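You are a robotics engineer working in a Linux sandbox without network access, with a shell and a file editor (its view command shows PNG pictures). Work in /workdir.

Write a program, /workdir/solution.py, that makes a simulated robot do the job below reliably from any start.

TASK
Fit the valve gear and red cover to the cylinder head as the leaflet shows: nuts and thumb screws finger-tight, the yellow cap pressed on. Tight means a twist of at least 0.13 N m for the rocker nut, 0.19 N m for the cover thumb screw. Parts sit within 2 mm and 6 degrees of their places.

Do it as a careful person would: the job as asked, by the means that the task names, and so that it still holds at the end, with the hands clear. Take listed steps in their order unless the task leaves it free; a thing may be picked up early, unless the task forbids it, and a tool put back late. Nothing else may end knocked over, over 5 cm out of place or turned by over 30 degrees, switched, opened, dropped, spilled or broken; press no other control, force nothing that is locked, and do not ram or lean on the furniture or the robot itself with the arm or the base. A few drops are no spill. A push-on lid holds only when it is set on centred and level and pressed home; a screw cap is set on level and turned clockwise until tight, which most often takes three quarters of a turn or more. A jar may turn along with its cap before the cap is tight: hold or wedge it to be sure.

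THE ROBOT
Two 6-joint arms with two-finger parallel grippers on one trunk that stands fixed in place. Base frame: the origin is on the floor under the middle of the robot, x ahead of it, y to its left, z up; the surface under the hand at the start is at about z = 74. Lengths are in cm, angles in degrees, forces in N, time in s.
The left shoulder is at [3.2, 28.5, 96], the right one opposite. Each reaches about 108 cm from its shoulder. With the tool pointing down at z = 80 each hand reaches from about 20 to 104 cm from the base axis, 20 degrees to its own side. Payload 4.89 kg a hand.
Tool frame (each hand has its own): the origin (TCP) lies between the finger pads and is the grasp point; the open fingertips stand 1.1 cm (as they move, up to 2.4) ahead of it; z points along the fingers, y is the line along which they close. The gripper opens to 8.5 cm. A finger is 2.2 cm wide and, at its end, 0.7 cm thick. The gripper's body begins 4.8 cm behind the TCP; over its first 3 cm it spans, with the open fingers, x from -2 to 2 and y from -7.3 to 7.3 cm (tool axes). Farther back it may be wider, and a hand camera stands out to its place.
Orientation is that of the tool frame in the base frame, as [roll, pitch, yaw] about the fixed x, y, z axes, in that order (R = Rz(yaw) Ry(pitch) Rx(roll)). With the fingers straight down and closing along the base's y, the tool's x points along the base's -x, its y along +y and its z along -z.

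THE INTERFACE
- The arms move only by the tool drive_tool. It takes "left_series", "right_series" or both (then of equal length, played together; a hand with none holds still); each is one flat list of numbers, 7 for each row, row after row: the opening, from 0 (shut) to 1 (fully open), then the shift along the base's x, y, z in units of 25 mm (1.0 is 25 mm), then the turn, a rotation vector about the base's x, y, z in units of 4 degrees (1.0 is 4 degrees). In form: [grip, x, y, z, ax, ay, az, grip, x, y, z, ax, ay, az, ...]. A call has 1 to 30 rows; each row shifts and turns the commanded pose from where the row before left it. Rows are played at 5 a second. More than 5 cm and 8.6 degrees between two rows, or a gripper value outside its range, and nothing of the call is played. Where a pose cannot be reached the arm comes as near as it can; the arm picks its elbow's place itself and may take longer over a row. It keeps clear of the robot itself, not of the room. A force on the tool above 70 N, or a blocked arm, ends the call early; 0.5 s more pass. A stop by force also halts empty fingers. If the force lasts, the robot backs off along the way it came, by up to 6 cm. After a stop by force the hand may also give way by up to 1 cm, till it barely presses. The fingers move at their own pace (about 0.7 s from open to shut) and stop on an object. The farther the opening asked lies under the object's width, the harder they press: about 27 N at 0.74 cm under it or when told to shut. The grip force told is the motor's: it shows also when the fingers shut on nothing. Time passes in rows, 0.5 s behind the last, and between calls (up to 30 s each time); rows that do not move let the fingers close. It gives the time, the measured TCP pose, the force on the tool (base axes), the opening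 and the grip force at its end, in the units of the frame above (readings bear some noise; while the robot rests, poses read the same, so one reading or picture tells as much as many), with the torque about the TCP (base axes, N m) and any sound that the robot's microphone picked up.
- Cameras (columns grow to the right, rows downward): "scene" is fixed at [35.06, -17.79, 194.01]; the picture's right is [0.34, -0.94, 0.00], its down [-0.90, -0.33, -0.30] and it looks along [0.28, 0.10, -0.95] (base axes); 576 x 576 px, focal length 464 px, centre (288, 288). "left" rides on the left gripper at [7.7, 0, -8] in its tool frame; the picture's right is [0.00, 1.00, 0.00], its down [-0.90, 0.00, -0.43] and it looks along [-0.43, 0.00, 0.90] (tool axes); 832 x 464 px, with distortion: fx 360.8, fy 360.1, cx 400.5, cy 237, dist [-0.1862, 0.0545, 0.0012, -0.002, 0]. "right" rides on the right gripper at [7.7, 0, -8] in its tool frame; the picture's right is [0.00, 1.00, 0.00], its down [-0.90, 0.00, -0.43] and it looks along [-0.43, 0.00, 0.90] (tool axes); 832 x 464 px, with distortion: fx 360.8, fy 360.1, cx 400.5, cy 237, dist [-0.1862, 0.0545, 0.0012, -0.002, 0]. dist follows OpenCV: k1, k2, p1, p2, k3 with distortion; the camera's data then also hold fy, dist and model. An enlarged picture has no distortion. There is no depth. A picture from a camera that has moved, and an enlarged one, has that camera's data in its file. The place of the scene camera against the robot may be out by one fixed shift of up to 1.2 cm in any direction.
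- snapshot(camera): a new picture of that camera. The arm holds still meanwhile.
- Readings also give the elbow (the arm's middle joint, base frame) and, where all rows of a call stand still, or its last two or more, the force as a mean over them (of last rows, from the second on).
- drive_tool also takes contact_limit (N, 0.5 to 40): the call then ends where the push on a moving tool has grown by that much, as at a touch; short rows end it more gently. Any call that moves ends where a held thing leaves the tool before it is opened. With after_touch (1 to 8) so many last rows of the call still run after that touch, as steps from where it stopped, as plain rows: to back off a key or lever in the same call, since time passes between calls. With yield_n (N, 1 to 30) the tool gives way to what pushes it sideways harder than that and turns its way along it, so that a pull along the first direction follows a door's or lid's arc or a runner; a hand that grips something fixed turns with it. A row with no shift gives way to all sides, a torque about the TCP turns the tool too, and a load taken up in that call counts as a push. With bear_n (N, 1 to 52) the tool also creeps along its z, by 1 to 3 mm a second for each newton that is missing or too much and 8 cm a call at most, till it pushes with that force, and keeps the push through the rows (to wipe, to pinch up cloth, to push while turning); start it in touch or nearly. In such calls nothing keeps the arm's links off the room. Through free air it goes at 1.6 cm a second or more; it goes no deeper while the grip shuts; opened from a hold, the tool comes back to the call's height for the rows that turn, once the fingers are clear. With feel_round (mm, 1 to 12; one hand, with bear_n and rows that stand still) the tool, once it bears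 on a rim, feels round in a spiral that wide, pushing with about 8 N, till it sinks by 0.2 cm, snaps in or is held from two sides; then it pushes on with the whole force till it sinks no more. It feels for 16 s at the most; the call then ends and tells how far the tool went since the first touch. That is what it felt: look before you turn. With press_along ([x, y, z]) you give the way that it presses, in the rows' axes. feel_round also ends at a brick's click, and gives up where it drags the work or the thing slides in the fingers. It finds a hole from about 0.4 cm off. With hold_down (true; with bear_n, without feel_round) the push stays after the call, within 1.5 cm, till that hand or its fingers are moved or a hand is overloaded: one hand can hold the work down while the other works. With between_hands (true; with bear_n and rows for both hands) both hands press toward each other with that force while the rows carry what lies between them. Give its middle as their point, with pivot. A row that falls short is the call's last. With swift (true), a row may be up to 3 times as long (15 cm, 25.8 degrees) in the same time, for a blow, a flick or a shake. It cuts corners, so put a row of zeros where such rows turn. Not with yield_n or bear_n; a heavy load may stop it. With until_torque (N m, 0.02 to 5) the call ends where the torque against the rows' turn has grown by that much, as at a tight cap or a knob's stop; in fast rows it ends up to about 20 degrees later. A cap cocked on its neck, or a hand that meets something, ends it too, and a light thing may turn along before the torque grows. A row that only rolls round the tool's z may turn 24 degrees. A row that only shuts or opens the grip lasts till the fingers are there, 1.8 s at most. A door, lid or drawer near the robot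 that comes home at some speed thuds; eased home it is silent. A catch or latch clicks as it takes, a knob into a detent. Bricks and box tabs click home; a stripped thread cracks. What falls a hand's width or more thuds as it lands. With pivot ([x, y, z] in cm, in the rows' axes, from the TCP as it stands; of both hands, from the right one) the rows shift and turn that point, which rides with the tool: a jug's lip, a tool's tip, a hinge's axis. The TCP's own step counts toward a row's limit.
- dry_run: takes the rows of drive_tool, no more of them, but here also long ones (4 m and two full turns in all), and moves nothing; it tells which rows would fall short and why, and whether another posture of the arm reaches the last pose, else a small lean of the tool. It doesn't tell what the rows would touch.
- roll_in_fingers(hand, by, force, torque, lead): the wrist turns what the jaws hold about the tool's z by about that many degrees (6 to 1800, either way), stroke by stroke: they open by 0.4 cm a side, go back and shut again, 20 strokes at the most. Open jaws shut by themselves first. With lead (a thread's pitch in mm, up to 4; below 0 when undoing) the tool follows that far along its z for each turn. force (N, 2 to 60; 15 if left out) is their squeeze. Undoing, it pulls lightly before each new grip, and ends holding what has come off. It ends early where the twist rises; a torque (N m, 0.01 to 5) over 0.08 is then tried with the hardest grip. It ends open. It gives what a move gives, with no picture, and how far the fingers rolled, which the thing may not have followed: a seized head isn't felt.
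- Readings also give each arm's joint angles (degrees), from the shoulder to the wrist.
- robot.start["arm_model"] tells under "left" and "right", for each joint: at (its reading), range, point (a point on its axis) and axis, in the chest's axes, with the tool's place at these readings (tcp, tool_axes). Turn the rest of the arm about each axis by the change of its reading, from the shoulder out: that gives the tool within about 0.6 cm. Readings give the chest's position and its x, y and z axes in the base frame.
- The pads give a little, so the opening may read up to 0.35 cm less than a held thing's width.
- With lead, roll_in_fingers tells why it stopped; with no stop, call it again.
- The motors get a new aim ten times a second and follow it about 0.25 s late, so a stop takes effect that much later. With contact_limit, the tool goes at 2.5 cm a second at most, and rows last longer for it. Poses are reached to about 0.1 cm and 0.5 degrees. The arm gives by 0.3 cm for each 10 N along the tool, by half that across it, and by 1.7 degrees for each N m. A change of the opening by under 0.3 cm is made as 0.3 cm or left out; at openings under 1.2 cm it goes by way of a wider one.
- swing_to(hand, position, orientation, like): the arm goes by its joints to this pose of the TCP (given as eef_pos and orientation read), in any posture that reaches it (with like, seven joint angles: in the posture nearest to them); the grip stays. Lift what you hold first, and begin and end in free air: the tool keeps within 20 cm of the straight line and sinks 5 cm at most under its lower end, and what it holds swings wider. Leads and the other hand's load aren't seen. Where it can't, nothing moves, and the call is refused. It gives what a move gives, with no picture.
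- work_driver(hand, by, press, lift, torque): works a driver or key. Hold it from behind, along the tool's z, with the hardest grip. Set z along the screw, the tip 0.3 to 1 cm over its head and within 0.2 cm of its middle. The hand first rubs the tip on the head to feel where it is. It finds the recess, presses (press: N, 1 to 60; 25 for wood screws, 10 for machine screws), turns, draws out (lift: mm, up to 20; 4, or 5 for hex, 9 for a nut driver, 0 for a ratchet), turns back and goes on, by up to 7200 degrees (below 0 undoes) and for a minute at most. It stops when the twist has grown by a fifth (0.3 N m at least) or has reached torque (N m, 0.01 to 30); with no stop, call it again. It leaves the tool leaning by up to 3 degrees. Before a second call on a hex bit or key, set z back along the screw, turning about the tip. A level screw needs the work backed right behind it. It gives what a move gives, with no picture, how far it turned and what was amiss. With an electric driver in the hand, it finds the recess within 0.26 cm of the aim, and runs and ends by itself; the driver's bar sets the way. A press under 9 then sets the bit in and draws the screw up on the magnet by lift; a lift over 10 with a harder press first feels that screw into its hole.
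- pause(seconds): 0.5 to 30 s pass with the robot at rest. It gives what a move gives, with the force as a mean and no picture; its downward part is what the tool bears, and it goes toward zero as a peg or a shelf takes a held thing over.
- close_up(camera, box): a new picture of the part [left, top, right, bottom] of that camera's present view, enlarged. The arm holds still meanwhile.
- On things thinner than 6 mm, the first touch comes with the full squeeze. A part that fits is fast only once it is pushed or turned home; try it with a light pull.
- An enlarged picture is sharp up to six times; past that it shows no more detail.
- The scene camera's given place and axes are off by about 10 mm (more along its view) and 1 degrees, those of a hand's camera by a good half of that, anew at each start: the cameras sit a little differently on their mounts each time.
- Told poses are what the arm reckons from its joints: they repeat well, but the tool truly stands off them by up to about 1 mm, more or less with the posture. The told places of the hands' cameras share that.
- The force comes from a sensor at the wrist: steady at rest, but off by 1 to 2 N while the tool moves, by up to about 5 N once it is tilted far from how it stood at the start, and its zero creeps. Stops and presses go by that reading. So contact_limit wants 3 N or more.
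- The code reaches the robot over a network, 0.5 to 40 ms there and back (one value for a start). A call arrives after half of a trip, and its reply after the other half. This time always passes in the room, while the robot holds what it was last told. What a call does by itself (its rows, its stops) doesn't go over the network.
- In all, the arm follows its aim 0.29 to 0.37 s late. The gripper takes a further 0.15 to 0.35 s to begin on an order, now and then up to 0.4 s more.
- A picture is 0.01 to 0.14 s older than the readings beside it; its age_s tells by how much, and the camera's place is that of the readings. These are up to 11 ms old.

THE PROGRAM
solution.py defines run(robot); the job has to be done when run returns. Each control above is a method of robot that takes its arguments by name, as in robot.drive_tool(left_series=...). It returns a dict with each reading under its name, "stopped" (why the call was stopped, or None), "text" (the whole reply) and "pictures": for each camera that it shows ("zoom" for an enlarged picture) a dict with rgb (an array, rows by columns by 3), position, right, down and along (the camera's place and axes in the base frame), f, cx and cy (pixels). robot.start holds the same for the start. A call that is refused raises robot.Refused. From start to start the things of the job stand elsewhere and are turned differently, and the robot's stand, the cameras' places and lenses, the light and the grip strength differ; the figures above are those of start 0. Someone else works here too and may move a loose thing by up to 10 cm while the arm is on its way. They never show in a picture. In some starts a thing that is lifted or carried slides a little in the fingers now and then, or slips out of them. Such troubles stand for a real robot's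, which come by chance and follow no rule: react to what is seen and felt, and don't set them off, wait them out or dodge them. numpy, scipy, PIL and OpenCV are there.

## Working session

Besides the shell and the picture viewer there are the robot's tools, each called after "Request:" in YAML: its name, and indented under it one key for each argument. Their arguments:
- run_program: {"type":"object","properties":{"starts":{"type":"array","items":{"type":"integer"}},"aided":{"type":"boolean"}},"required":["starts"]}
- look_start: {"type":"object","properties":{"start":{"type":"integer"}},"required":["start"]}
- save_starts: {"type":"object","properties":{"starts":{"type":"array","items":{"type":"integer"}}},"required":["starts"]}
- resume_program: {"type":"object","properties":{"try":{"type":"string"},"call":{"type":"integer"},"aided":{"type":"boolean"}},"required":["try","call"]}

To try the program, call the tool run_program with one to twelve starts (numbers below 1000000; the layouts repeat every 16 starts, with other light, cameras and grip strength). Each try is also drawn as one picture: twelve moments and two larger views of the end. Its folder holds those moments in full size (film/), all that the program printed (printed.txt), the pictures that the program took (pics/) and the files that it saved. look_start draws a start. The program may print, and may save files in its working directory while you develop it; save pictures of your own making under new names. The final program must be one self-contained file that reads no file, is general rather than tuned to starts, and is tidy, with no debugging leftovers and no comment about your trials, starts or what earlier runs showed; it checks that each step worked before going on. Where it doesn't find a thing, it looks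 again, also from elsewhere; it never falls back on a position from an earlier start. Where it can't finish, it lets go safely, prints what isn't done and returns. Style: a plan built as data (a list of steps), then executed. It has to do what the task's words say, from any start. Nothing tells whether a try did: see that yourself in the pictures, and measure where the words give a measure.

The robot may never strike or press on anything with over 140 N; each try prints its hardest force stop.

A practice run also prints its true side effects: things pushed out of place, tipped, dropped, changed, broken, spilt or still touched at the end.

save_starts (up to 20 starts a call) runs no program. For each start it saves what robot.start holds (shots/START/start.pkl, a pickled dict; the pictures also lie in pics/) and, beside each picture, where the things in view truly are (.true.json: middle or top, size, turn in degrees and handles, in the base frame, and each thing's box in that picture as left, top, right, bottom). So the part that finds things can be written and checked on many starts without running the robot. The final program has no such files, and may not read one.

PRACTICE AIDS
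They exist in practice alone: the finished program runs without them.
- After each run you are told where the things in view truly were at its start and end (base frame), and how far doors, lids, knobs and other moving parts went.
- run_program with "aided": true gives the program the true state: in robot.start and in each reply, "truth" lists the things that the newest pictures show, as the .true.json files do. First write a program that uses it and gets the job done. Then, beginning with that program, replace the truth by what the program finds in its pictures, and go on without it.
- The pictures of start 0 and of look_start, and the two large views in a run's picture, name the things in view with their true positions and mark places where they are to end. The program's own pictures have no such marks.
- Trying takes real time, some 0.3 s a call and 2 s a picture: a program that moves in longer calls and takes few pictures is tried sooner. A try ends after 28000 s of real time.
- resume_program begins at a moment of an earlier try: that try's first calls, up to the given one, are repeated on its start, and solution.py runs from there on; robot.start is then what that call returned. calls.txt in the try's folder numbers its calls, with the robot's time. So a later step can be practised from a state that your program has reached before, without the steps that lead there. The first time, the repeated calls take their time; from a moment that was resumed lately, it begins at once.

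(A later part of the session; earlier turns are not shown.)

```bash
cd /workdir && cat src/10_* src/20_*
```

```text
"""Fit the valve gear, the red cover and the yellow cap to the cylinder head.

Everything is found by matching edge models to the pictures of the hand cameras, which are first
calibrated on the head itself. Lengths are in cm, angles in degrees, forces in N, twists in N m.
"""
from contextlib import suppress
from copy import copy
from dataclasses import dataclass, replace
from functools import cache, cached_property, lru_cache
from itertools import product, takewhile
from typing import Callable

import cv2
import numpy as np
from scipy.ndimage import gaussian_filter
from scipy.optimize import least_squares
from scipy.spatial import ConvexHull
from scipy.spatial.transform import Rotation

TABLE = 74.0
X, Y, Z = np.eye(3)


class Trouble(Exception):
    """Something did not work out; the text says what."""


class Moved(Trouble):
    """A thing is not quite where it should be, but it is known where it is."""


# ---------------------------------------------------------------- geometry

def turn(vector):
    """The rotation matrix for a rotation vector in degrees."""
    return Rotation.from_rotvec(np.array(vector, float), degrees=True).as_matrix()


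def turn_vector(matrix):
    return Rotation.from_matrix(matrix).as_rotvec(degrees=True)


def unit(vector):
    return vector / np.linalg.norm(vector)


def angle_between(a, b):
    return np.degrees(np.arctan2(np.linalg.norm(np.cross(a, b)), a @ b))


def turn_onto(a, b):
    """The shortest rotation that takes direction a to direction b."""
    return turn(unit(np.cross(a, b) + 1e-12) * angle_between(a, b))


def wrap(angle, period=360):
    return (angle + period / 2) % period - period / 2


def grid(*axes):
    return np.stack(np.meshgrid(*axes, indexing="ij"), -1).reshape(-1, len(axes))


def span(low, high, step):
    """Evenly spaced values from low to high, at most step apart."""
    return np.linspace(low, high, int(np.ceil((high - low) / step - 1e-6)) + 1)


BALL = np.array([unit(p) for p in grid(*[(-1, 0, 1)] * 3) if p.any()])       # directions all round


class Pose:
    """A frame with origin p and axes R; @ composes frames and carries points."""

    def __init__(self, p=(0, 0, 0), R=np.eye(3)):
        self.p, self.R = np.array(p, float), R

    def __matmul__(self, other):
        if isinstance(other, Pose):
            return Pose(self @ other.p, self.R @ other.R)
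        return np.asarray(other) @ self.R.T + self.p

    def inverse(self):
        return Pose(-self.p @ self.R, self.R.T)

    def shifted(self, shift):
        return Pose(self.p + shift, self.R)

    def raised(self, height):
        return self.shifted(height * Z)

    def turned(self, matrix, about):
        return Pose(about + matrix @ (self.p - about), matrix @ self.R)

    @property
    def axis(self):
        return self.R[:, 2]

    @property
    def yaw(self):
        return np.degrees(np.arctan2(-self.R[0, 1], self.R[1, 1]))


def pointing_down(yaw, tilt=0):
    """Tool axes; yaw 0 has the camera on the robot's side, tilt swings the fingers toward it."""
    return turn(yaw * Z) @ turn(tilt * Y) @ np.diag([-1.0, 1, -1])


# ---------------------------------------------------------------- what the things look like
# An edge sample is a row of: point, tangent, the normals of the two faces that meet there (it
# shows if either faces the camera), and for the rim of a round body its radius and bearing.

MAT, GREY, WARM, RED, DARK, OTHER = 1, 2, 4, 8, 16, 32       # tints; warm are brass, wood and yellow


def edge_rows(points, tangents, face, wall):
    """Samples of a level edge on a top (face 1) or bottom (-1), with an outer wall or without."""
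    faces = np.tile(face * Z, (len(points), 1))
    walls = np.cross(tangents, Z) if wall else faces
    return np.c_[points, tangents, faces, walls, np.zeros((len(points), 2))]


def circle(radius, z, at=(0, 0), face=1, wall=False, arc=(0, 360), count=20):
    angles = np.radians(arc[0] + (arc[1] - arc[0]) * (np.arange(count) + 0.5) / count)
    outward = np.c_[np.cos(angles), np.sin(angles), np.zeros(count)]
    return edge_rows([*at, z] + radius * outward, np.cross(Z, outward), face, wall)


def shoulder(radius, z, count):
    """A top edge that is so rounded that it shows only as an outline, on the far side."""
    rows = circle(radius, z, wall=True, count=count)
    rows[:, 6:12] = np.tile(0.3 * Z - rows[:, 9:12], 2)
    return rows


def line(a, b, face=1, wall=False, count=10):
    a, b = np.array(a, float), np.array(b, float)
    points = a + (b - a) * (np.arange(count)[:, None] + 0.5) / count
    return edge_rows(points, np.tile(unit(b - a), (count, 1)), face, wall)


def polygon(corners, z, face=1, wall=False, spacing=0.25):
    return np.vstack([line([*a, z], [*b, z], face, wall, round(np.hypot(*np.subtract(b, a)) / spacing))
                      for a, b in zip(corners, np.roll(corners, -1, 0))])


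def rectangle(x, y):
    return [(x, -y), (x, y), (-x, y), (-x, -y)]


def hexagon(flat):
    return [(turn((30 + 60 * k) * Z) @ X)[:2] * flat / np.cos(np.pi / 6) for k in range(6)]


def round_rim(radius, heights, bearings=(0, 180), at=(0, 0)):
    """The outline of an upright round body: both sides of a barrel, or a ball's end."""
    return np.array([[*at, z, *Z, *X, *-X, radius, np.radians(bearing)] for z in heights for bearing in bearings])


def rib(at, heights, face, wall):
    """An upright edge between two faces."""
    return np.array([[*at, z, *Z, *face, *wall, 0, 0] for z in heights])


def rocker_outline(z, face):
    return np.vstack(
        [circle(0.73, z, (x, 0), face, True, (bearing - 80, bearing + 80), 10) for x, bearing in ((3.6, 0), (-2.4, 180))]
        + [line(*[(x, y * side, z) for x, y in ends[::side]], face, True, count) for side in (-1, 1)
           for ends, count in ((((3.6, 0.73), (1.0, 0.95)), 10), (((-1.0, 0.9), (-2.4, 0.73)), 6))])


def rocker_flank(side):
    """What shows on one side of a rocker: the hub, and the lip that guides it on the valve."""
    return np.vstack(
        [rib((x, y * side), span(low, high, 0.09), side * Y, side * Y)
         for x, y, low, high in ((-0.56, 0.95, 0.4, 1.0), (0.6, 0.93, 0.4, 1.0), (3.17, 0.68, 0.05, 0.23), (4.0, 0.68, 0.05, 0.23))]
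        + [line(*[(x, 0.68 * side, 0) for x in (4.0, 3.17)[::side]], -1, True, 6),
           circle(1.1, 0.3, face=-1, wall=True, arc=(90 * side - 30, 90 * side + 30), count=5)])


def box(x, y, z):
    return grid(x, y, z).astype(float)


def drum(radius, z, at=(0, 0), sides=8):
    return np.array([(*at, height) + radius * outward for height in z for outward in around(0, 360 // sides)])


def around(first, step):
    """Level directions at even steps."""
    return tuple(turn(bearing * Z) @ X for bearing in range(first, first + 360, step))


ASLANT = tuple(unit(level + side * Z) for level in around(0, 30) for side in (-1, 1))


@dataclass(eq=False)
class Pinch:
    """A place where the fingers can hold a shape."""
    height: float                       # on the shape's z axis
    width: float
    drop: float                         # how far the fingertips may reach below it
    closings: tuple = around(0, 15)     # the lines along which they may close
    past: float = np.inf                # how far they may reach past it
    skew: float = 0.0                   # by how much they turn the shape as they close
    offset: float = 0.0                 # along the shape's x axis

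    @property
    def point(self):
        return self.height * Z + self.offset * X

    @property
    def opening(self):
        """How wide the fingers stand on their way to it."""
        return round(self.width + 0.9 + 0.055 * abs(self.skew), 1)


@dataclass(eq=False)
class Shape:
    name: str
    edges: np.ndarray
    solids: list                        # the corner points of convex pieces
    tints: dict                         # tint -> points that show it; it is sought by the first
    mark: float = 0.0                   # the height of the point that it is sought and turned by
    rests: tuple = (0,)                 # the tilts of its z axis with which it lies, the usual one first
    leans: tuple = ()                   # those with which it may lie propped up
    pivots: tuple = (Y,)                # the axes about which it tips over
    symmetry: float = 360               # the turn about z after which it looks the same; 0 if round
    swing: float = 180                  # how far it may stand turned from the robot's heading
    fair: float = 0.8                   # how well its edges match when it is seen as usual
    tinge: float = 0.0                  # how much of its first tint shows at least, however it lies
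    pinches: tuple = ()

    @property
    def radius(self):
        return np.linalg.norm(self.edges[:, :3] - self.mark * Z, axis=1).max()

    @cached_property
    def planes(self):
        return [np.unique(ConvexHull(solid).equations.round(4), axis=0) for solid in self.solids]

    def lying(self, tilt):
        """The ways in which it lies on the table with this tilt, but for its place and its yaw."""
        pivots = self.pivots if tilt % 180 else self.pivots[:1]
        return [Thing(self, Pose(R=turn(tilt * pivot))).grounded() for pivot in pivots]


@dataclass(eq=False)
class Thing:
    shape: Shape
    pose: Pose
    score: float = 0.0
    seat: Pose = None                   # its place on the head, once it is fitted
    strayed: int = 0                    # how often it has turned out to lie a little elsewhere

    @property
    def point(self):
        return self.pose @ (self.shape.mark * Z)

    @property
    def corners(self):
        return self.pose @ np.vstack(self.shape.solids)

    @property
    def skin(self):
        """Points all over the boxes round its pieces."""
        return self.pose @ skin([np.c_[solid.min(0), solid.max(0)] for solid in self.shape.solids], 1.0)

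    @property
    def solids(self):
        """The corners of each convex piece, and the normals and offsets of its faces."""
        for corners, planes in zip(self.shape.solids, self.shape.planes):
            normals = planes[:, :3] @ self.pose.R.T
            yield self.pose @ corners, normals, planes[:, 3] - normals @ self.pose.p

    @property
    def middle(self):
        return (self.corners.min(0) + self.corners.max(0)) / 2

    @property
    def tilt(self):
        return angle_between(self.pose.axis, Z)

    @property
    def rest(self):
        """The nearest tilt with which it could lie by itself."""
        return min(self.shape.rests, key=lambda rest: abs(rest - self.tilt))

    @property
    def usual(self):
        """Whether it lies in its usual way."""
        return abs(self.tilt - self.shape.rests[0]) < 5

    @property
    def propped(self):
        return np.abs(self.corners - self.toppled().corners).max() > 0.35

    def moved(self, pose):
        return replace(self, pose=pose)

    def grounded(self, floor=TABLE):
        return self.moved(self.pose.raised(floor - self.corners[:, 2].min()))

    def toppled(self):
        """The thing as it lies once it has dropped into its nearest rest."""
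        tipping = turn((self.rest - self.tilt) * unit(np.cross(Z, self.pose.axis) + 1e-12))
        return self.moved(self.pose.turned(tipping, self.point)).grounded()


STATIONS = (-7.2, -2.4, 2.4, 7.2)       # along the head, whose frame lies in the middle of its deck
BOSSES = (-9.6, 9.6)
HOLE_X, STUD_X, VALVE_X = -2.8, -0.4, 3.2
DECK, STUD_TOP, BOSS_TOP = 5.8, 5.84, 1.21

HEAD = Shape(
    "cylinder head",
    edges=np.vstack(
        [rows for y in STATIONS for rows in (
            circle(0.635, 0, (HOLE_X, y)), circle(0.428, -0.19, (HOLE_X, y), count=14),
            circle(0.34, STUD_TOP, (STUD_X, y), count=14),
            circle(1.255, 2.165, (VALVE_X, y), count=32), circle(0.313, 2.67, (VALVE_X, y), count=10))]
        + [rows for y in BOSSES for rows in (
            circle(0.805, BOSS_TOP, (0, y)), circle(0.683, BOSS_TOP, (0, y)), circle(0.307, 0.81, (0, y), count=10))]
        + [polygon(rectangle(6.4, 12), 0, spacing=0.55)]),
    solids=[box((-6.5, 6.5), (-12.1, 12.1), (-DECK, 0)), box((-6, 6), (-13.4, 13.4), (-DECK, -0.3)),
            box((-7, -6), (-10.2, 10.2), (-3.6, -2.2)), box((-4.5, 4.5), (-15.3, 15.3), (-DECK, -4.6))]
    + [solid for y in STATIONS for solid in (
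        drum(0.4, (0, STUD_TOP), (STUD_X, y)), drum(0.95, (0, 2.5), (STUD_X, y)), drum(1.3, (0, 2.7), (VALVE_X, y)))]
    + [drum(0.8, (0, BOSS_TOP), (0, y)) for y in BOSSES],
    tints={GREY: grid((-6, -3, 0, 3, 6), span(-11.5, 11.5, 3), [0])}, swing=45)

LEAFLET = Shape(
    "leaflet",
    edges=np.vstack([line((0, -21, 0.2), (0, 21, 0.2), count=60)]
                    + [line((0, y, 0.2), (9, y, 15.8), count=20) for y in (-21, 21)]),
    solids=[np.vstack([box((-0.2, 30), (-21, 21), [0]), box([15], (-21, 21), [26.4])])],
    tints={GREY: grid([0.35], span(-20, 20, 2), [0.8]), MAT: grid([-1.5], span(-20, 20, 2), [0])}, swing=45)

BLOCK_HOLES = (-10, -6, -2, 2, 6, 10)
BLOCK = Shape(
    "pushrod block",
    edges=np.vstack([polygon(rectangle(2.8, 12.15), 3.14, spacing=0.6)]
                    + [circle(0.47, 3.14, (0, y), count=6) for y in BLOCK_HOLES]),
    solids=[box((-2.8, 2.8), (-12.15, 12.15), (0, 3.14))],
    tints={WARM: grid((-2, 2), span(-11, 11, 2), [3.14])}, mark=3.14, symmetry=180)

PUSHROD = Shape(
    "pushrod",
    edges=np.vstack([round_rim(0.4, span(0.5, 6.7, 0.25)), round_rim(0.4, [6.8], span(15, 165, 15)),
                     round_rim(0.4, [0.4], span(195, 345, 15))]),
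    solids=[drum(0.4, (1.8 * k, 1.8 * k + 1.8)) for k in range(4)],
    tints={GREY: grid([0], [0], span(0.5, 6.7, 0.5))},
    mark=6.2, rests=(90,), leans=range(80, 20, -10), symmetry=0, fair=0.72,
    pinches=(*(Pinch(height, 0.8, 0.9) for height in (6.2, 3.6, 1.0)), Pinch(3.6, 7.2, 0.3, (Z, -Z)),
             *(Pinch(height, 0.8, 0.3, ASLANT, skew=60) for height in (6.2, 1.0))))
ROD_TIP = replace(PUSHROD, edges=np.vstack([round_rim(0.4, span(0.5, 1.5, 0.25)), round_rim(0.4, [0.4], span(187, 353, 10))]))

ROCKER = Shape(
    "rocker",
    edges=np.vstack(
        [circle(1.1, 1.5, wall=True, count=28), circle(0.435, 1.5, count=28), circle(0.35, 1.28, (-2.4, 0), count=10),
         rocker_outline(1.07, 1), rocker_outline(0.3, -1), rocker_flank(1), rocker_flank(-1), circle(0.435, 0.3, face=-1),
         circle(0.73, 0, (-2.4, 0), -1, True), circle(0.55, 0, (-2.4, 0), -1, count=14), round_rim(0.73, (0.05, 0.2), at=(-2.4, 0))]),
    solids=[drum(1.12, (0.3, 1.5), sides=12), np.vstack([drum(0.75, (0, 1.2), (x, 0)) for x in (-2.4, 3.6)])],
    tints={GREY: grid((-1.6, 1.6, 2.4, 3.2), (-0.3, 0.3), [1.07]), WARM: circle(0.12, 1.3, (-2.4, 0), count=4)[:, :3]},
    mark=0.85, rests=(0, 90, 180), pivots=(X, -X), fair=0.75,
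    pinches=(*(Pinch(0.85, 2.4, 0.6, around(90 + skew, 180), skew=skew) for skew in (0, 25, -25, 50, -50)),
             Pinch(0.7, 7.5, 0.5, (X, -X), offset=0.6), Pinch(0.85, 1.3, 0.6, (Z, -Z))))

COLLAR = Shape(
    "collar",
    edges=np.vstack([round_rim(1.0, (0.25, 0.5, 0.75))] + [rows for face in (1, -1) for rows in (
        circle(1.0, 0.5 + 0.41 * face, face=face, wall=True, count=28),
        circle(0.56, 0.5 + 0.5 * face, face=face), circle(0.45, 0.5 + 0.37 * face, face=face))]),
    solids=[drum(1.0, (0, 1.0), sides=12)],
    tints={WARM: circle(0.76, 0.95, count=12)[:, :3]},
    mark=0.6, rests=(0, 90), symmetry=0, tinge=0.6,
    pinches=(Pinch(0.6, 2.0, 0.38), Pinch(0.5, 1.0, 0.6, (Z, -Z)), Pinch(0.5, 2.15, 0.6, ASLANT)))

NUT = Shape(
    "nut",
    edges=np.vstack([rib(corner, span(0.2, 1.2, 0.25), turn(60 * k * Z) @ X, turn(60 * (k + 1) * Z) @ X)
                     for k, corner in enumerate(hexagon(0.85))] + [rows for face in (1, -1) for rows in (
        polygon(hexagon(0.85), 0.7 + 0.6 * face, face, wall=True), polygon(hexagon(0.767), 0.7 + 0.7 * face, face))]
        + [circle(0.427, 1.4, count=36), circle(0.55, 0, face=-1, count=24), circle(0.427, 0.12, face=-1, count=12)]),
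    solids=[np.array([[*corner, z] for corner in hexagon(0.85) for z in (0, 1.4)])],
    tints={GREY | RED: circle(0.62, 1.4, count=12)[:, :3]},         # it mirrors the cover
    mark=0.8, rests=(0, 90, 180), symmetry=60, fair=0.72,
    pinches=(*(Pinch(0.8, 1.7, 0.55, around(skew, 60), skew=skew) for skew in (0, 15, -15)),
             Pinch(0.7, 1.9, 0.55, around(30, 60)), Pinch(0.7, 1.4, 0.55, (Z, -Z)), Pinch(0.7, 2.2, 0.55, ASLANT)))

COVER = Shape(
    "cover",
    edges=np.vstack(
        [circle(1.55, 9.8, count=28), circle(1.28, 9.8, count=28), polygon(rectangle(5.68, 11.1), 7.05, spacing=0.9)]
        + [rows for y in BOSSES for rows in (
            circle(0.94, 7.5, (0, y), count=14), circle(0.586, 7.5, (0, y), count=14), circle(0.32, 7.18, (0, y), count=10))]
        + [line((side * x + rim, -8, 7.37), (side * x + rim, 8, 7.37), count=12)
           for side, x, rim in product((-1, 1), (2.8, 3.6, 4.4), (-0.135, 0.135))]),
    solids=[box((-5.8, 5.8), (-11.2, 11.2), (0, 7.4)), drum(1.65, (0, 9.8))],
    tints={RED: grid((-2, 2, -5.1, 5.1), span(-9, 9, 3), [7.3])},
    mark=8.7, symmetry=180, pinches=(Pinch(8.7, 3.3, 1.1),))

SCREW = Shape(
    "thumb screw",
    edges=np.vstack([round_rim(0.24, span(0.2, 1.3, 0.14)), round_rim(0.26, span(1.7, 7.2, 0.42)),
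                     round_rim(1.375, span(8.2, 9.05, 0.12)), circle(1.15, 9.33, wall=True, count=22)]
                    + [circle(radius, z, face=-1, wall=True, count=count)
                       for radius, z, count in ((0.17, 0, 14), (0.22, 1.37, 6), (0.78, 7.48, 16), (1.37, 8.05, 22))]),
    solids=[np.vstack([drum(1.38, (8.05, 9.35), sides=12), drum(0.8, [7.5], sides=12)])]
    + [drum(0.25, (1.9 * k, 1.9 * k + 1.9)) for k in range(4)],
    tints={DARK: circle(0.6, 8.7, count=8)[:, :3], MAT: grid([0], (-1, 1), span(-0.5, 5.5, 1))},
    mark=8.7, rests=(81.9, 180), leans=(93, 104, *range(70, 10, -6)), symmetry=0, fair=0.55, tinge=0.15,
    pinches=(Pinch(8.7, 2.7, 1.2), Pinch(5.3, 0.55, 0.7), Pinch(8.42, 1.85, 1.2, (Z, -Z), past=-0.4)))

CAP = Shape(
    "cap",
    edges=np.vstack([shoulder(2.23, 1.8, 48), circle(2.25, 0, face=-1, wall=True, count=48), round_rim(2.25, (0.4, 0.9, 1.4))]),
    solids=[drum(2.25, (0, 1.9), sides=12)],
    tints={WARM: circle(1.4, 1.9, count=12)[:, :3]},
    mark=1.1, rests=(0, 90, 180), symmetry=0, tinge=0.6, pinches=(Pinch(1.1, 4.5, 0.75),))


# ---------------------------------------------------------------- the gripper and what is in its way

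def finger_reach(opening):
    """How far the fingertips stand ahead of the TCP."""
    return np.interp(opening, (0, 2.5, 4, 6, 8.5), (2.4, 2.35, 2.2, 1.9, 1.1))


def finger_boxes(opening):
    tip, half = finger_reach(opening), opening / 2
    return [(x, (side * half, side * (half + thick)), (tip - back, tip - front))
            for side in (-1, 1)
            for x, thick, front, back in (((-1.1, 1.1), 0.7, 0, 3.9), ((-1.1, 1.1), 1.4, 0.65, 3.9),
                                          ((-1.45, 1.45), 3.45, 3.7, 7))]


HAND_BOXES = (((-2.3, 2.3), (-7.5, 7.5), (-10, -4.8)), ((-4.2, 4.2), (-4.2, 4.2), (-17, -10)),
              ((-5.9, -3), (-2, 2), (-12.8, -8.1)), ((3, 10.4), (-1.8, 1.8), (-12.2, -7.6)))


def skin(boxes, step):
    """Points all over the faces of some boxes."""
    faces = []
    for limits in boxes:
        axes = [span(*sorted(pair), step) for pair in limits]
        faces += [grid(*axes[:k], axes[k][[0, -1]], *axes[k + 1:]) for k in range(3)]
    return np.unique(np.vstack(faces).round(3), axis=0)


HAND_SKIN = skin(HAND_BOXES, 1.5)


@cache
def gripper_skin(opening):
    return np.vstack([skin(finger_boxes(opening), 0.75), HAND_SKIN])


@cache
def fingers(opening):
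    return Shape("fingers", None, [box(*limits) for limits in finger_boxes(opening)], {})


def entry(eye, rays, normals, offsets):
    """After how many of its lengths each ray from the eye enters a convex solid; infinite if never."""
    slopes = rays @ normals.T + 1e-9
    crossings = -(normals @ eye + offsets) / slopes
    first, last = np.where(slopes < 0, crossings, 0).max(-1), np.where(slopes > 0, crossings, np.inf).min(-1)
    return np.where(first < last, first, np.inf)


class Obstacles:
    """Some things as convex solids."""

    def __init__(self, things):
        self.solids = [solid for thing in things for solid in thing.solids]
        self.low, self.high = (np.reshape([bound(corners, 0) for corners, _, _ in self.solids], (-1, 3)) for bound in (np.min, np.max))

    def gaps(self, points, most=3.0):
        """Each point's distance from the nearest solid (below 0 inside), counted up to most."""
        gaps = np.full(len(points), float(most))
        if len(points):
            for k in np.flatnonzero(np.all((self.high + most > points.min(0)) & (self.low - most < points.max(0)), 1)):
                near = np.flatnonzero(points[:, 2] < self.high[k, 2] + most)
                _, normals, offsets = self.solids[k]
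                gaps[near] = np.minimum(gaps[near], (points[near] @ normals.T + offsets).max(1))
        return gaps

    def in_sight(self, point, eye):
        return all(entry(eye, point - eye, normals, offsets) > 1 for _, normals, offsets in self.solids)
```

```bash
cd /workdir && cat src/30_* src/40_*
```

```text
# ---------------------------------------------------------------- seeing
# Places and directions in a picture are complex numbers, column + i row.

class Photo:
    """The pixels of a picture, and the edges and colours in them."""

    def __init__(self, rgb, grain):
        self.rgb, self.grain = np.asarray(rgb), grain

    def level(self, pixels):
        """The picture shrunk by about so many pixels: the factor, its log colours, its edge directions."""
        return self.shrunk(2 ** (max(0, round(2 * np.log2(pixels))) / 2))

    @lru_cache(maxsize=10)
    def shrunk(self, shrink):
        small = cv2.resize(self.rgb, None, fx=1 / shrink, fy=1 / shrink, interpolation=cv2.INTER_AREA)
        logs = np.log(cv2.GaussianBlur(small.astype(np.float32), (0, 0), 0.7) + 25)
        across, down = (cv2.Scharr(logs, -1, *order, scale=1 / 32) for order in ((1, 0), (0, 1)))
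        xx, yy, xy = (cv2.GaussianBlur(cv2.transform(part, np.full((1, 3), 1 / 3)), (0, 0), 0.8)
                      for part in (across * across, down * down, across * down))
        return shrink, logs, (xx - yy + 2j * xy) / (xx + yy + 0.025 ** 2)

    def chroma(self):
        """Red and blue against green, as logarithms."""
        logs = np.log(cv2.GaussianBlur(self.rgb.astype(np.float32), (0, 0), self.grain) + 5)
        return logs[..., ::2] - logs[..., 1:2]

    @lru_cache(maxsize=24)
    def tints(self, mat):
        """The tint of each pixel, judged against the chroma of the mat."""
        red, blue = (self.chroma() - np.float32(mat)).transpose(2, 0, 1)
        kinds = [(red > 0.6) & (blue > -0.3), red - blue > 0.38, (blue > 0.35) | (red < -0.3), red + 0.5 * blue > 0.1]
        tints = np.select(kinds, [RED, WARM, OTHER, GREY], MAT).astype(np.uint8)
        green = cv2.GaussianBlur(self.rgb[..., 1], (0, 0), self.grain)
        tints[(tints == GREY) & (green < 0.7 * np.median(green))] |= DARK
        tints[(tints <= GREY) & (green > 205)] = GREY | WARM        # glaring steel or brass looks white
        return tints

    def edge_offsets(self, places, normals, reach):
        """How far along each normal the best edge lies within reach pixels, and how clear it is."""
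        shrink, logs, _ = self.level(reach / 5)
        steps = np.arange(-np.ceil(reach / shrink) - 1, np.ceil(reach / shrink) + 1.1, 0.5)
        probes = ((places + 0.5 + 0.5j) / shrink - 0.5 - 0.5j)[:, None] + steps * normals[:, None]
        profile = sum(cv2.remap(logs, strip.real.astype(np.float32), strip.imag.astype(np.float32),
                                cv2.INTER_LINEAR, borderMode=cv2.BORDER_REPLICATE)
                      for strip in (probes + 1j * side * normals[:, None] for side in (-2, 0, 2))) / 3
        slope = np.linalg.norm(np.diff(np.exp(profile / 2), axis=1), axis=2)
        slope, steps = slope[:, 1:] + slope[:, :-1], steps[1:-1]
        before, here, after = slope[:, :-2], slope[:, 1:-1], slope[:, 2:]
        merit = here * ((here >= before) & (here > after)) * np.exp(-(steps[1:-1] * shrink / reach) ** 2)
        best = np.arange(len(places)), merit.argmax(1)
        vertex = 0.25 * (before - after)[best] / np.minimum((before - 2 * here + after)[best], -1e-6)
        return (steps[1:-1][best[1]] + np.clip(vertex, -0.5, 0.5)) * shrink, np.clip(merit[best] / 0.5, 0, 1) ** 2


class View:
    """An undistorted picture from a hand's camera, of the whole bench or close."""

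    def __init__(self, picture, arm, close):
        self.arm, self.close, self.photo = arm, close, Photo(picture["rgb"], max(1, picture["f"] / 800))
        self.f, self.centre = picture["f"], complex(picture["cx"], picture["cy"])
        axes = Rotation.from_matrix(np.c_[picture["right"], picture["down"], picture["along"]])
        self.tool = Pose(arm.pose.p, axes.as_matrix() @ CAMERA.R.T)
        self.depths = np.zeros(np.array(self.photo.rgb.shape[:2]) // 2, np.float32)      # only what is nearer counts
        self.depths[2:-2, 2:-2] = np.inf
        self.hide(Thing(fingers(round(arm.opening, 1)), self.tool), 0.08)

    def hide(self, thing, margin):
        """Leave a thing, and all that is behind it, out of account."""
        rows, columns = self.depths.shape
        for corners, normals, offsets in thing.moved(self.camera.inverse() @ thing.pose).solids:
            if corners[:, 2].max() > 1:
                around = (corners[:, None] + margin * BALL).reshape(-1, 3)
                places = (self.f * around[:, :2] / np.maximum(around[:, 2:], 0.1) + (self.centre.real, self.centre.imag)) / 2
                (left, top), (right, bottom) = np.clip([places.min(0), places.max(0) + 2], 0, (columns, rows)).astype(int)
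                pixels = 2 * (np.arange(left, right) + 1j * np.arange(top, bottom)[:, None]) + 0.5 + 0.5j - self.centre
                rays = np.dstack([pixels.real / self.f, pixels.imag / self.f, np.ones(pixels.shape)])
                patch = self.depths[top:bottom, left:right]
                np.minimum(patch, entry(np.zeros(3), rays, normals, offsets - margin), out=patch)

    def without(self, things, margin=0.25):
        view = copy(self)
        view.depths = self.depths.copy()
        for thing in things:
            view.hide(thing, margin)
        return view

    @property
    def camera(self):
        return self.tool @ self.arm.mount

    def project(self, points):
        """Where points lie in the picture, and whether they show there."""
        x, y, depth = np.moveaxis(self.camera.inverse() @ points, -1, 0)
        places = self.f * (x + 1j * y) / np.maximum(depth, 1) + self.centre
        return places, (depth > 1) & (depth < lookup(self.depths, places / 2))

    def trace(self, edges, axes, origins, camera=None):
        """Places, normals and weights (0 if hidden) of a shape's edges, a row for each origin; and px per cm."""
        camera = (camera or self.camera).inverse()
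        edges = edges.astype(np.float32)
        points, tangents, face, wall = (edges[:, k:k + 3] @ (camera.R @ axes).T.astype(np.float32) for k in (0, 3, 6, 9))
        origins = (camera @ origins).astype(np.float32)
        x, y, depth = (origins[:, k, None] + points[:, k] for k in range(3))
        depth = np.maximum(depth, 1)
        rays = (x + 1j * y) / depth
        along = tangents[:, 0] + 1j * tangents[:, 1] - rays * tangents[:, 2]
        length = np.abs(along) + 1e-9
        normals = along / length * np.exp(1j * (edges[:, 13] - np.pi / 2)).astype(np.complex64)
        scale = np.float32(self.f) / depth
        places = np.float32(self.f) * rays + np.complex64(self.centre) + edges[:, 12] * scale * normals
        facing = np.minimum(*(origins @ normal.T + (points * normal).sum(1) for normal in (face, wall))) < -0.15 * depth
        facing |= edges[:, 12] > 0
        return places, normals, length * (facing & (length > 0.15) & (depth < lookup(self.depths, places / 2))), scale

    def mat_chroma(self):
        """The commonest colour on the bench in front of the robot."""
        places, shown = self.project(grid(span(45, 80, 0.5), span(-35, 35, 0.5), [TABLE]))
        counts, *bins = np.histogram2d(*lookup(self.photo.chroma(), places[shown]).T, bins=[np.arange(-0.6, 0.6, 0.01)] * 2)
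        peak = np.unravel_index(cv2.GaussianBlur(counts, (0, 0), 3).argmax(), counts.shape)
        return tuple(axis[index] + 0.005 for axis, index in zip(bins, peak))

    def tints(self, points):
        """The tint that shows at each point; 0 where it is hidden."""
        places, shown = self.project(points)
        return lookup(self.photo.tints(self.arm.mat), places) * shown


def lookup(image, places):
    rows = np.clip(places.imag + 0.5, 0, image.shape[0] - 1).astype(np.int32)
    columns = np.clip(places.real + 0.5, 0, image.shape[1] - 1).astype(np.int32)
    return image[rows, columns]


def match(views, shape, turns, spots, blur):
    """How well a shape agrees with the views, for each turn with its mark at each spot.

    Gives the agreement of the edges and that of the worst matched tint, both from 0 to 1.
    The tints count only from afar, and for the shape's usual rest.
    """
    edges = np.zeros((3, len(turns), len(spots)), np.float32)
    tints = np.zeros((len(shape.tints), 2, len(turns), len(spots)), np.int16)
    for view in views:
        shown = np.any([view.project(spots + 0.6 * shape.radius * side)[1] for side in (0 * X, X, Y, Z, -X, -Y)], 0)
        if not shown.any():
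            continue
        depth = np.median((view.camera.inverse() @ spots[shown])[:, 2])
        shrink, _, directions = view.photo.level(blur * view.f / max(depth, 1) / 1.2)
        for chunk, (k, axes) in product(np.array_split(np.flatnonzero(shown), 1 + shown.sum() // 1500), enumerate(turns)):
            origins = spots[chunk] - shape.mark * axes[:, 2]
            places, normals, weights, _ = view.trace(shape.edges, axes, origins)
            found = lookup(directions, (places + 0.5 + 0.5j) / shrink - 0.5 - 0.5j)
            edges[:, k, chunk] += ((found * normals.conj() ** 2).real * weights).sum(1), weights.sum(1), (weights > 0).sum(1)
            usual = abs(angle_between(axes[:, 2], Z) - shape.rests[0]) < 5
            for sums, (tint, probes) in zip(tints, shape.tints.items() if usual and not view.close else ()):
                seen = view.tints(origins[:, None] + probes @ axes.T)
                sums[:, k, chunk] += (seen & tint > 0).sum(1), (seen > 0).sum(1)
    expected = 0.3 * len(shape.edges) * max(1, 0.8 * sum(view.close for view in views))
    return edges[0] / (edges[1] + 1e-9) * np.minimum(1, edges[2] / expected), ((tints[:, 0] + np.float32(0.1)) / (tints[:, 1] + np.float32(0.1))).min(0)


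def refine(views, thing, spread, reaches, frame=np.eye(3), mount_spread=(0,) * 6):
    """Fit a thing to the edges in the views; reaches (cm) are the searches from coarse to fine.

    The spread (3 shifts and 3 turns about its mark, in the axes of the frame) says how far it
    may lie from its present pose. With a mount_spread the camera's mount is fitted too, and kept.
    """
    spread = np.r_[spread, mount_spread]
    free, state = np.flatnonzero(spread), np.zeros(12)

    def placed(values):
        return thing.pose.turned(turn(frame @ values[3:6]), thing.point).shifted(frame @ values[:3])

    def traced(values):
        pose, remount = placed(values), Pose(values[6:9], turn(values[9:]))
        return [[part[0] for part in view.trace(thing.shape.edges, pose.R, pose.p[None], view.camera @ remount)]
                for view in views]

    for reach in reaches:
        here, nudged = traced(state), [traced(state + 0.02 * np.eye(12)[k]) for k in free]
        slopes, offsets, weights, widths = [], [], [], []
        for index, (view, (places, normals, lengths, scale)) in enumerate(zip(views, here)):
            if not (visible := lengths > 0).any():
                continue
            places, normals, scale = places[visible], normals[visible], scale[visible]
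            pixels = max(reach * scale.mean(), 2.0)
            offset, weight = view.photo.edge_offsets(places, normals, pixels)
            moves = np.array([other[index][0][visible] - places for other in nudged]) / 0.02
            slopes.append(((moves * normals.conj()).real / scale).T)
            offsets.append(offset / scale)
            weights.append(weight / (0.025 ** 2 + (0.6 / scale) ** 2) / np.sqrt(len(places)))
            widths.append(pixels / scale)
        if not slopes:
            break
        slopes, offsets, weights, widths = map(np.concatenate, (slopes, offsets, weights, widths))
        change = np.zeros(len(free))
        for share in (1, 0.5, 0.33, 0.33):
            trust = weights / (1 + ((offsets - slopes @ change) / (share * widths)) ** 2) ** 2
            change = np.linalg.solve(slopes.T @ (slopes * trust[:, None]) + np.diag(spread[free] ** -2.0),
                                     slopes.T @ (trust * offsets) - state[free] / spread[free] ** 2)
        state[free] += change
    views[0].arm.mount @= Pose(state[6:9], turn(state[9:]))
    return thing.moved(placed(state))


def sketch(shape, count):
    """The shape with at most so many edge samples."""
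    return replace(shape, edges=shape.edges[np.unique(np.linspace(0, len(shape.edges) - 1, count).astype(int))])


def yaw_step(shape, step):
    """The turn that moves the shape's ends by about one step."""
    return min(15, np.degrees(1.3 * step / shape.radius))


def best_poses(views, shape, turns, spots, step, most):
    """The best few matches among the turns and spots, well apart from each other."""
    edges, tints = match(views, sketch(shape, 90), turns, spots, 0.6 * step)
    scores = edges * (0.3 + 0.7 * tints)
    best, found = scores.max(0), []
    for _ in range(most):
        index = best.argmax()
        axes = turns[scores[:, index].argmax()]
        found.append(Thing(shape, Pose(spots[index] - shape.mark * axes[:, 2], axes), best[index]))
        best[np.linalg.norm(spots - spots[index], axis=1) < 3.5 * step] = -1
    return found


def tint_share(views, tint, points):
    """The share of the views of each point that show this tint there; nan where there is none."""
    seen = np.array([view.tints(points) for view in views])
    with np.errstate(invalid="ignore"):
        return (seen & tint > 0).sum(0) / (seen > 0).sum(0)


def tinted(views, shape, area, step):
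    """Those points of an area of the table over which the views show the first tint of a shape."""
    xs, ys = (span(*ends, step) for ends in area)
    points = grid(xs, ys, [TABLE])
    shares = tint_share(views, next(iter(shape.tints)), points + (shape.lying(shape.rests[0])[0].point[2] - TABLE) * Z)
    return points[gaussian_filter(np.nan_to_num(shares).reshape(len(xs), len(ys)), 1.8).ravel() > 0.27]


def search(views, shape, tilt, points, step, most, obstacles=Obstacles([])):
    """The best few matches for a shape that lies with this tilt, its mark over one of these points of a floor."""
    samples, limit = shape.lying(tilt), min(shape.swing, 180 if tilt % 180 else shape.symmetry / 2)
    turns = [turn(yaw * Z) @ sample.pose.R for sample in samples for yaw in span(-limit, limit, yaw_step(shape, step))]
    spots = points + (samples[0].point[2] - TABLE) * Z
    spots = spots[obstacles.gaps(spots) > 0]
    return best_poses(views, shape, turns, spots, step, most) if len(spots) else []


def scan(views, thing, step, width, yaws, most, heights=(0,)):
    """The best few matches on a grid round a thing, up to so many steps away in place and in yaw."""
    limit = thing.shape.symmetry / 2 if abs(thing.pose.axis[2]) > 0.99 else 180
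    angles = yaw_step(thing.shape, step) * np.arange(-yaws, yaws + 1)
    turns = [turn(angle * Z) @ thing.pose.R for angle in angles if abs(angle) <= limit]
    offsets = step * np.arange(-width, width + 1)
    return best_poses(views, thing.shape, turns, thing.point + grid(offsets, offsets, heights), step, most)


def home_in(views, thing, step, finest, width=3, heights=(0,)):
    """Better a match on ever finer grids around it."""
    while step >= finest:
        thing = scan(views, thing, step, width, 2, 1, heights)[0]
        step, width, heights = step / 2, 3, np.divide(heights, 2)
    return thing


def fit_mount(views, head):
    """Fit the camera's mount and the head's pose to where each view by itself puts the head."""
    arm, marks, sightings = views[0].arm, box((-6, 6), (-12, 12), (0, 3)), []
    for view in views:
        own = home_in([view], head, 0.4, 0.2, 10, (-1.2, 0, 1.2))
        own = refine([view], own, (1, 1, 1, 2, 2, 2), (0.4, 0.3, 0.2, 0.1))
        if judge([view], own)[0] > 0.4:
            sightings.append((view, view.project(own.pose @ marks)[0]))
    if len(sightings) < 5:
        return False

    def misfit(values):
        arm.mount = CAMERA @ Pose(values[:3], turn(values[3:6]))
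        head.pose = Pose(values[6:9], turn(values[9] * Z))
        errors = [(view.project(head.pose @ marks)[0] - places) * 250 / view.f for view, places in sightings]
        return np.r_[np.concatenate(errors).view(float), values[:6]]

    misfit(least_squares(misfit, np.r_[np.zeros(6), head.pose.p, head.pose.yaw], loss="soft_l1").x)
    head.pose = refine(views, head, (1, 1, 1, 0, 0, 2), (0.2, 0.1, 0.06, 0.04, 0.04), mount_spread=(1,) * 6).pose
    return np.median([judge([view], head)[0] for view in views]) > 0.55


def judge(views, thing, blur=0.05):
    """How well a thing's edges and tints agree with the views."""
    return [part[0, 0] for part in match(views, thing.shape, [thing.pose.R], thing.point[None], blur)]


# ---------------------------------------------------------------- the arms

CAMERA = Pose((7.7, 0, -8), turn(-25.5 * Y) @ turn(90 * Z))     # as mounted, in the tool frame
PICTURE = np.array([832, 464])
FULL_OPENING = 8.5


class Arm:
    """One arm with its gripper and its camera."""

    TOOL, WRIST, OFFSET, REACH = 24.2, 10.0, 13.4, 81.3

    def __init__(self, robot, side):
        self.robot, self.side = robot, side
        self.sign = 1 if side == "left" else -1
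        chest = Pose(robot.start["chest position"], np.array(robot.start["chest axes"]).T)
        self.shoulder = chest @ robot.start["arm_model"][side]["point"][0]
        self.mount = CAMERA
        self.mat = None                 # the mat's colour in this camera
        self.read(robot.start, retake=True)
        self.asked = min(self.opening, FULL_OPENING)
        self.load = None                # what the hand holds, placed in the tool frame
        self.pinch = None               # where it holds that
        self.balked = []                # poses that it would not take, to keep clear of the robot itself

    @property
    def held(self):
        """The load, placed in the base frame."""
        return self.load.moved(self.pose @ self.load.pose)

    def read(self, reply, retake=False):
        """Note the readings of a reply; retake if the call has chosen its own last pose."""
        turned = Rotation.from_euler("xyz", reply[self.side + "_orientation"], degrees=True)
        self.pose = Pose(reply[self.side + "_eef_pos"], turned.as_matrix())
        self.opening = reply[self.side + "_grip_width"]
        self.stopped = reply["stopped"] or ""
        self.heard = reply["text"].partition("heard:")[2].partition("\n")[0]
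        retake = retake or np.linalg.norm(turn_vector(self.pose.R @ self.aim.R.T)) > 0.6
        self.aim = self.pose if retake else Pose(self.pose.p, self.aim.R)

    # ---- kinematics

    def wrist(self, p, axis):
        """The centres of the three wrist joints, from the tool back, for a TCP and a tool axis."""
        last = p - self.TOOL * axis
        x, y, _ = last - self.shoulder
        heading = np.arctan2(y, x) + self.sign * np.arcsin(min(1, self.OFFSET / np.hypot(x, y)))
        across = np.array([-np.sin(heading), np.cos(heading), 0])
        middle = last - self.WRIST * unit(np.cross(axis, across))
        return last, middle, middle + self.sign * self.OFFSET * across

    def roll(self, pose):
        """The angle of the last joint."""
        last, middle, _ = self.wrist(pose.p, pose.axis)
        x, y, _ = (last - middle) @ pose.R
        return np.degrees(np.arctan2(-y, -x))

    def rolled(self, p, axis, roll):
        """The pose with this TCP, tool axis and angle of the last joint."""
        last, middle, _ = self.wrist(p, axis)
        x = turn(-roll * axis) @ unit(middle - last)
        return Pose(p, np.c_[x, np.cross(axis, x), axis])

    def folded(self, pose, first):
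        """Whether the hand comes close to the forearm. The arm would swing into another posture there."""
        reach = first - self.shoulder
        bend = np.sqrt(max(0, self.REACH ** 2 - reach @ reach)) * unit(Z - unit(reach) * unit(reach)[2])
        forearm, offsets = (bend - reach) / 2, pose @ HAND_SKIN - first
        shares = np.clip(offsets @ forearm / (forearm @ forearm), 0, 1)
        return np.linalg.norm(offsets - shares[:, None] * forearm, axis=1).min() < 8

    def slack(self, pose):
        """How much farther the arm could stretch; below 0 if it cannot or should not take this pose."""
        _, middle, first = self.wrist(pose.p, pose.axis)
        if abs(self.roll(pose)) > 170 or not -0.92 < unit(first - middle) @ pose.axis < 0.76 or self.folded(pose, first):
            return -1.0
        stretch = np.linalg.norm(first - self.shoulder)
        return min(self.REACH - stretch, stretch - 20)

    def body(self, pose, skin_points):
        """Points all over the gripper and the wrist."""
        return np.vstack([pose @ skin_points] + [joint + 7 * BALL for joint in self.wrist(pose.p, pose.axis)])

    def between(self, a, b, step):
        """Poses along the straight way from a to b that keep the last joint within its range."""
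        rolls = np.array([self.roll(a), self.roll(b)])
        swing = np.hypot(rolls[1] - rolls[0], angle_between(a.axis, b.axis))
        swing = max(swing, np.linalg.norm(turn_vector(b.R @ a.R.T)))
        distance = np.linalg.norm(b.p - a.p)
        count = max(1, int(np.ceil(max(distance / step, (swing + min(swing, 1.5 * distance)) / 7.5))))
        shares = np.arange(1, count + 1) / count
        if swing < 1:
            return [Pose(a.p + share * (b.p - a.p), b.R) for share in shares]
        return [self.rolled(a.p + share * (b.p - a.p), unit(a.axis + share * (b.axis - a.axis)),
                            rolls @ (1 - share, share)) for share in shares]

    # ---- motion

    def drive(self, poses, **options):
        """Go through the poses, one a row. Tells whether the arm got to the end."""
        for first in range(0, len(poses), 30):
            rows, before = [], self.aim if first == 0 else poses[first - 1]
            for pose in poses[first:first + 30]:
                rows += [self.asked / FULL_OPENING, *(pose.p - before.p) / 2.5, *turn_vector(pose.R @ before.R.T) / 4]
                before = pose
            reply = self.robot.drive_tool(**{self.side + "_series": [float(value) for value in rows]}, **options)
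            self.aim = before
            self.read(reply, retake=bool(reply["stopped"]) or "bear_n" in options)
            if self.load and (self.opening < 0.55 * self.pinch.width or "left the tool" in self.stopped):
                dropped, self.load = self.load, None
                raise Trouble(f"the {dropped.shape.name} slipped out of the {self.side} hand")
            if self.stopped:
                return False
        return True

    def move(self, goal, step=4.0, rest=0, **options):
        """Go straight to a pose, step cm a row, and stand still there for some rows."""
        goal = Pose(self.aim.p + np.round(goal.p - self.aim.p, 1), goal.R)
        return self.drive(self.between(self.aim, goal, step) + [goal] * rest, **options)

    def go(self, goal, step=4.0, rest=2, **options):
        """Move through free air."""
        if not self.move(goal, step, rest, **options) or np.linalg.norm(self.pose.p - goal.p) > 1:
            self.balked += [] if self.stopped else [goal]
            raise Trouble(f"the {self.side} arm did not get through ({self.stopped or 'out of reach'})")

    def trim(self, goal):
        """Take out what is left of the hand's distance from a pose."""
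        for _ in range(3):
            if np.abs(goal.p - self.pose.p)[:2].max() > 0.06 or np.linalg.norm(turn_vector(goal.R @ self.aim.R.T)) > 0.4:
                self.go(goal, 1.0)

    def feel_down(self, height, step=0.2):
        """Lower the TCP toward a height; tells whether the hand or its load touched something."""
        return not self.move(self.aim.raised(height - self.aim.p[2]), step, contact_limit=5)

    def bear(self, force, seconds, **options):
        """Press straight down, and ease off again. Gives what was heard."""
        self.drive([self.aim] * round(5 * seconds), bear_n=force, press_along=[0.0, 0.0, -1.0], **options)
        heard = self.heard
        if not self.stopped:
            self.move(self.aim.raised(0.6 + 0.04 * force), 0.4, rest=3)
        return heard

    def set_opening(self, opening):
        self.asked = float(np.clip(opening, 0, FULL_OPENING))
        self.drive([self.aim])

    def close_on(self, pinch):
        """Shut the fingers, and open them again if they have not met something of the right width."""
        self.pinch = pinch
        self.set_opening(0)
        found = abs(self.opening - pinch.width) < 0.35
        if not found:
            self.set_opening(max(self.opening + 0.9, pinch.opening))
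        return found

    def roll_by(self, angle, **options):
        """Turn what is between the fingers, stroke by stroke. Gives how far they rolled."""
        reply = self.robot.roll_in_fingers(hand=self.side, by=angle, **options)
        self.read(reply, retake=True)
        self.asked = self.opening
        return reply["fingers rolled"]

    # ---- camera

    def aimed(self, point, distance, axes):
        """The pose with these tool axes from which the camera sees the point, clear of the fingers."""
        sight = (Pose(R=axes) @ self.mount) @ (distance * unit(Z - 0.15 * Y))
        return Pose(point - sight, axes)

    def look(self, point=None, size=None):
        """A picture of so many cm around a point, or of all that the camera sees above the fingers."""
        corners = np.array([90, 0, 710, 346])
        if point is not None:
            x, y, depth = (self.pose @ self.mount).inverse() @ point
            square = (x * x + y * y) / depth ** 2
            centre = 360.5 * np.array([x, y]) / depth * (1 - 0.186 * square + 0.0545 * square ** 2) + (400.5, 237)
            half = PICTURE / 2 * np.clip(360.5 * size / depth / PICTURE[1], 1 / 6, 1)
            centre = np.clip(centre, half, PICTURE - half)
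            corners = np.r_[centre - half, centre + half]
        reply = self.robot.close_up(camera=self.side, box=[float(value) for value in corners])
        return View(reply["pictures"]["zoom"], self, close=point is not None)

    def look_at(self, thing, margin=1.5):
        return self.look(thing.middle, np.linalg.norm(np.ptp(thing.corners, axis=0)) + 2 * margin)
```

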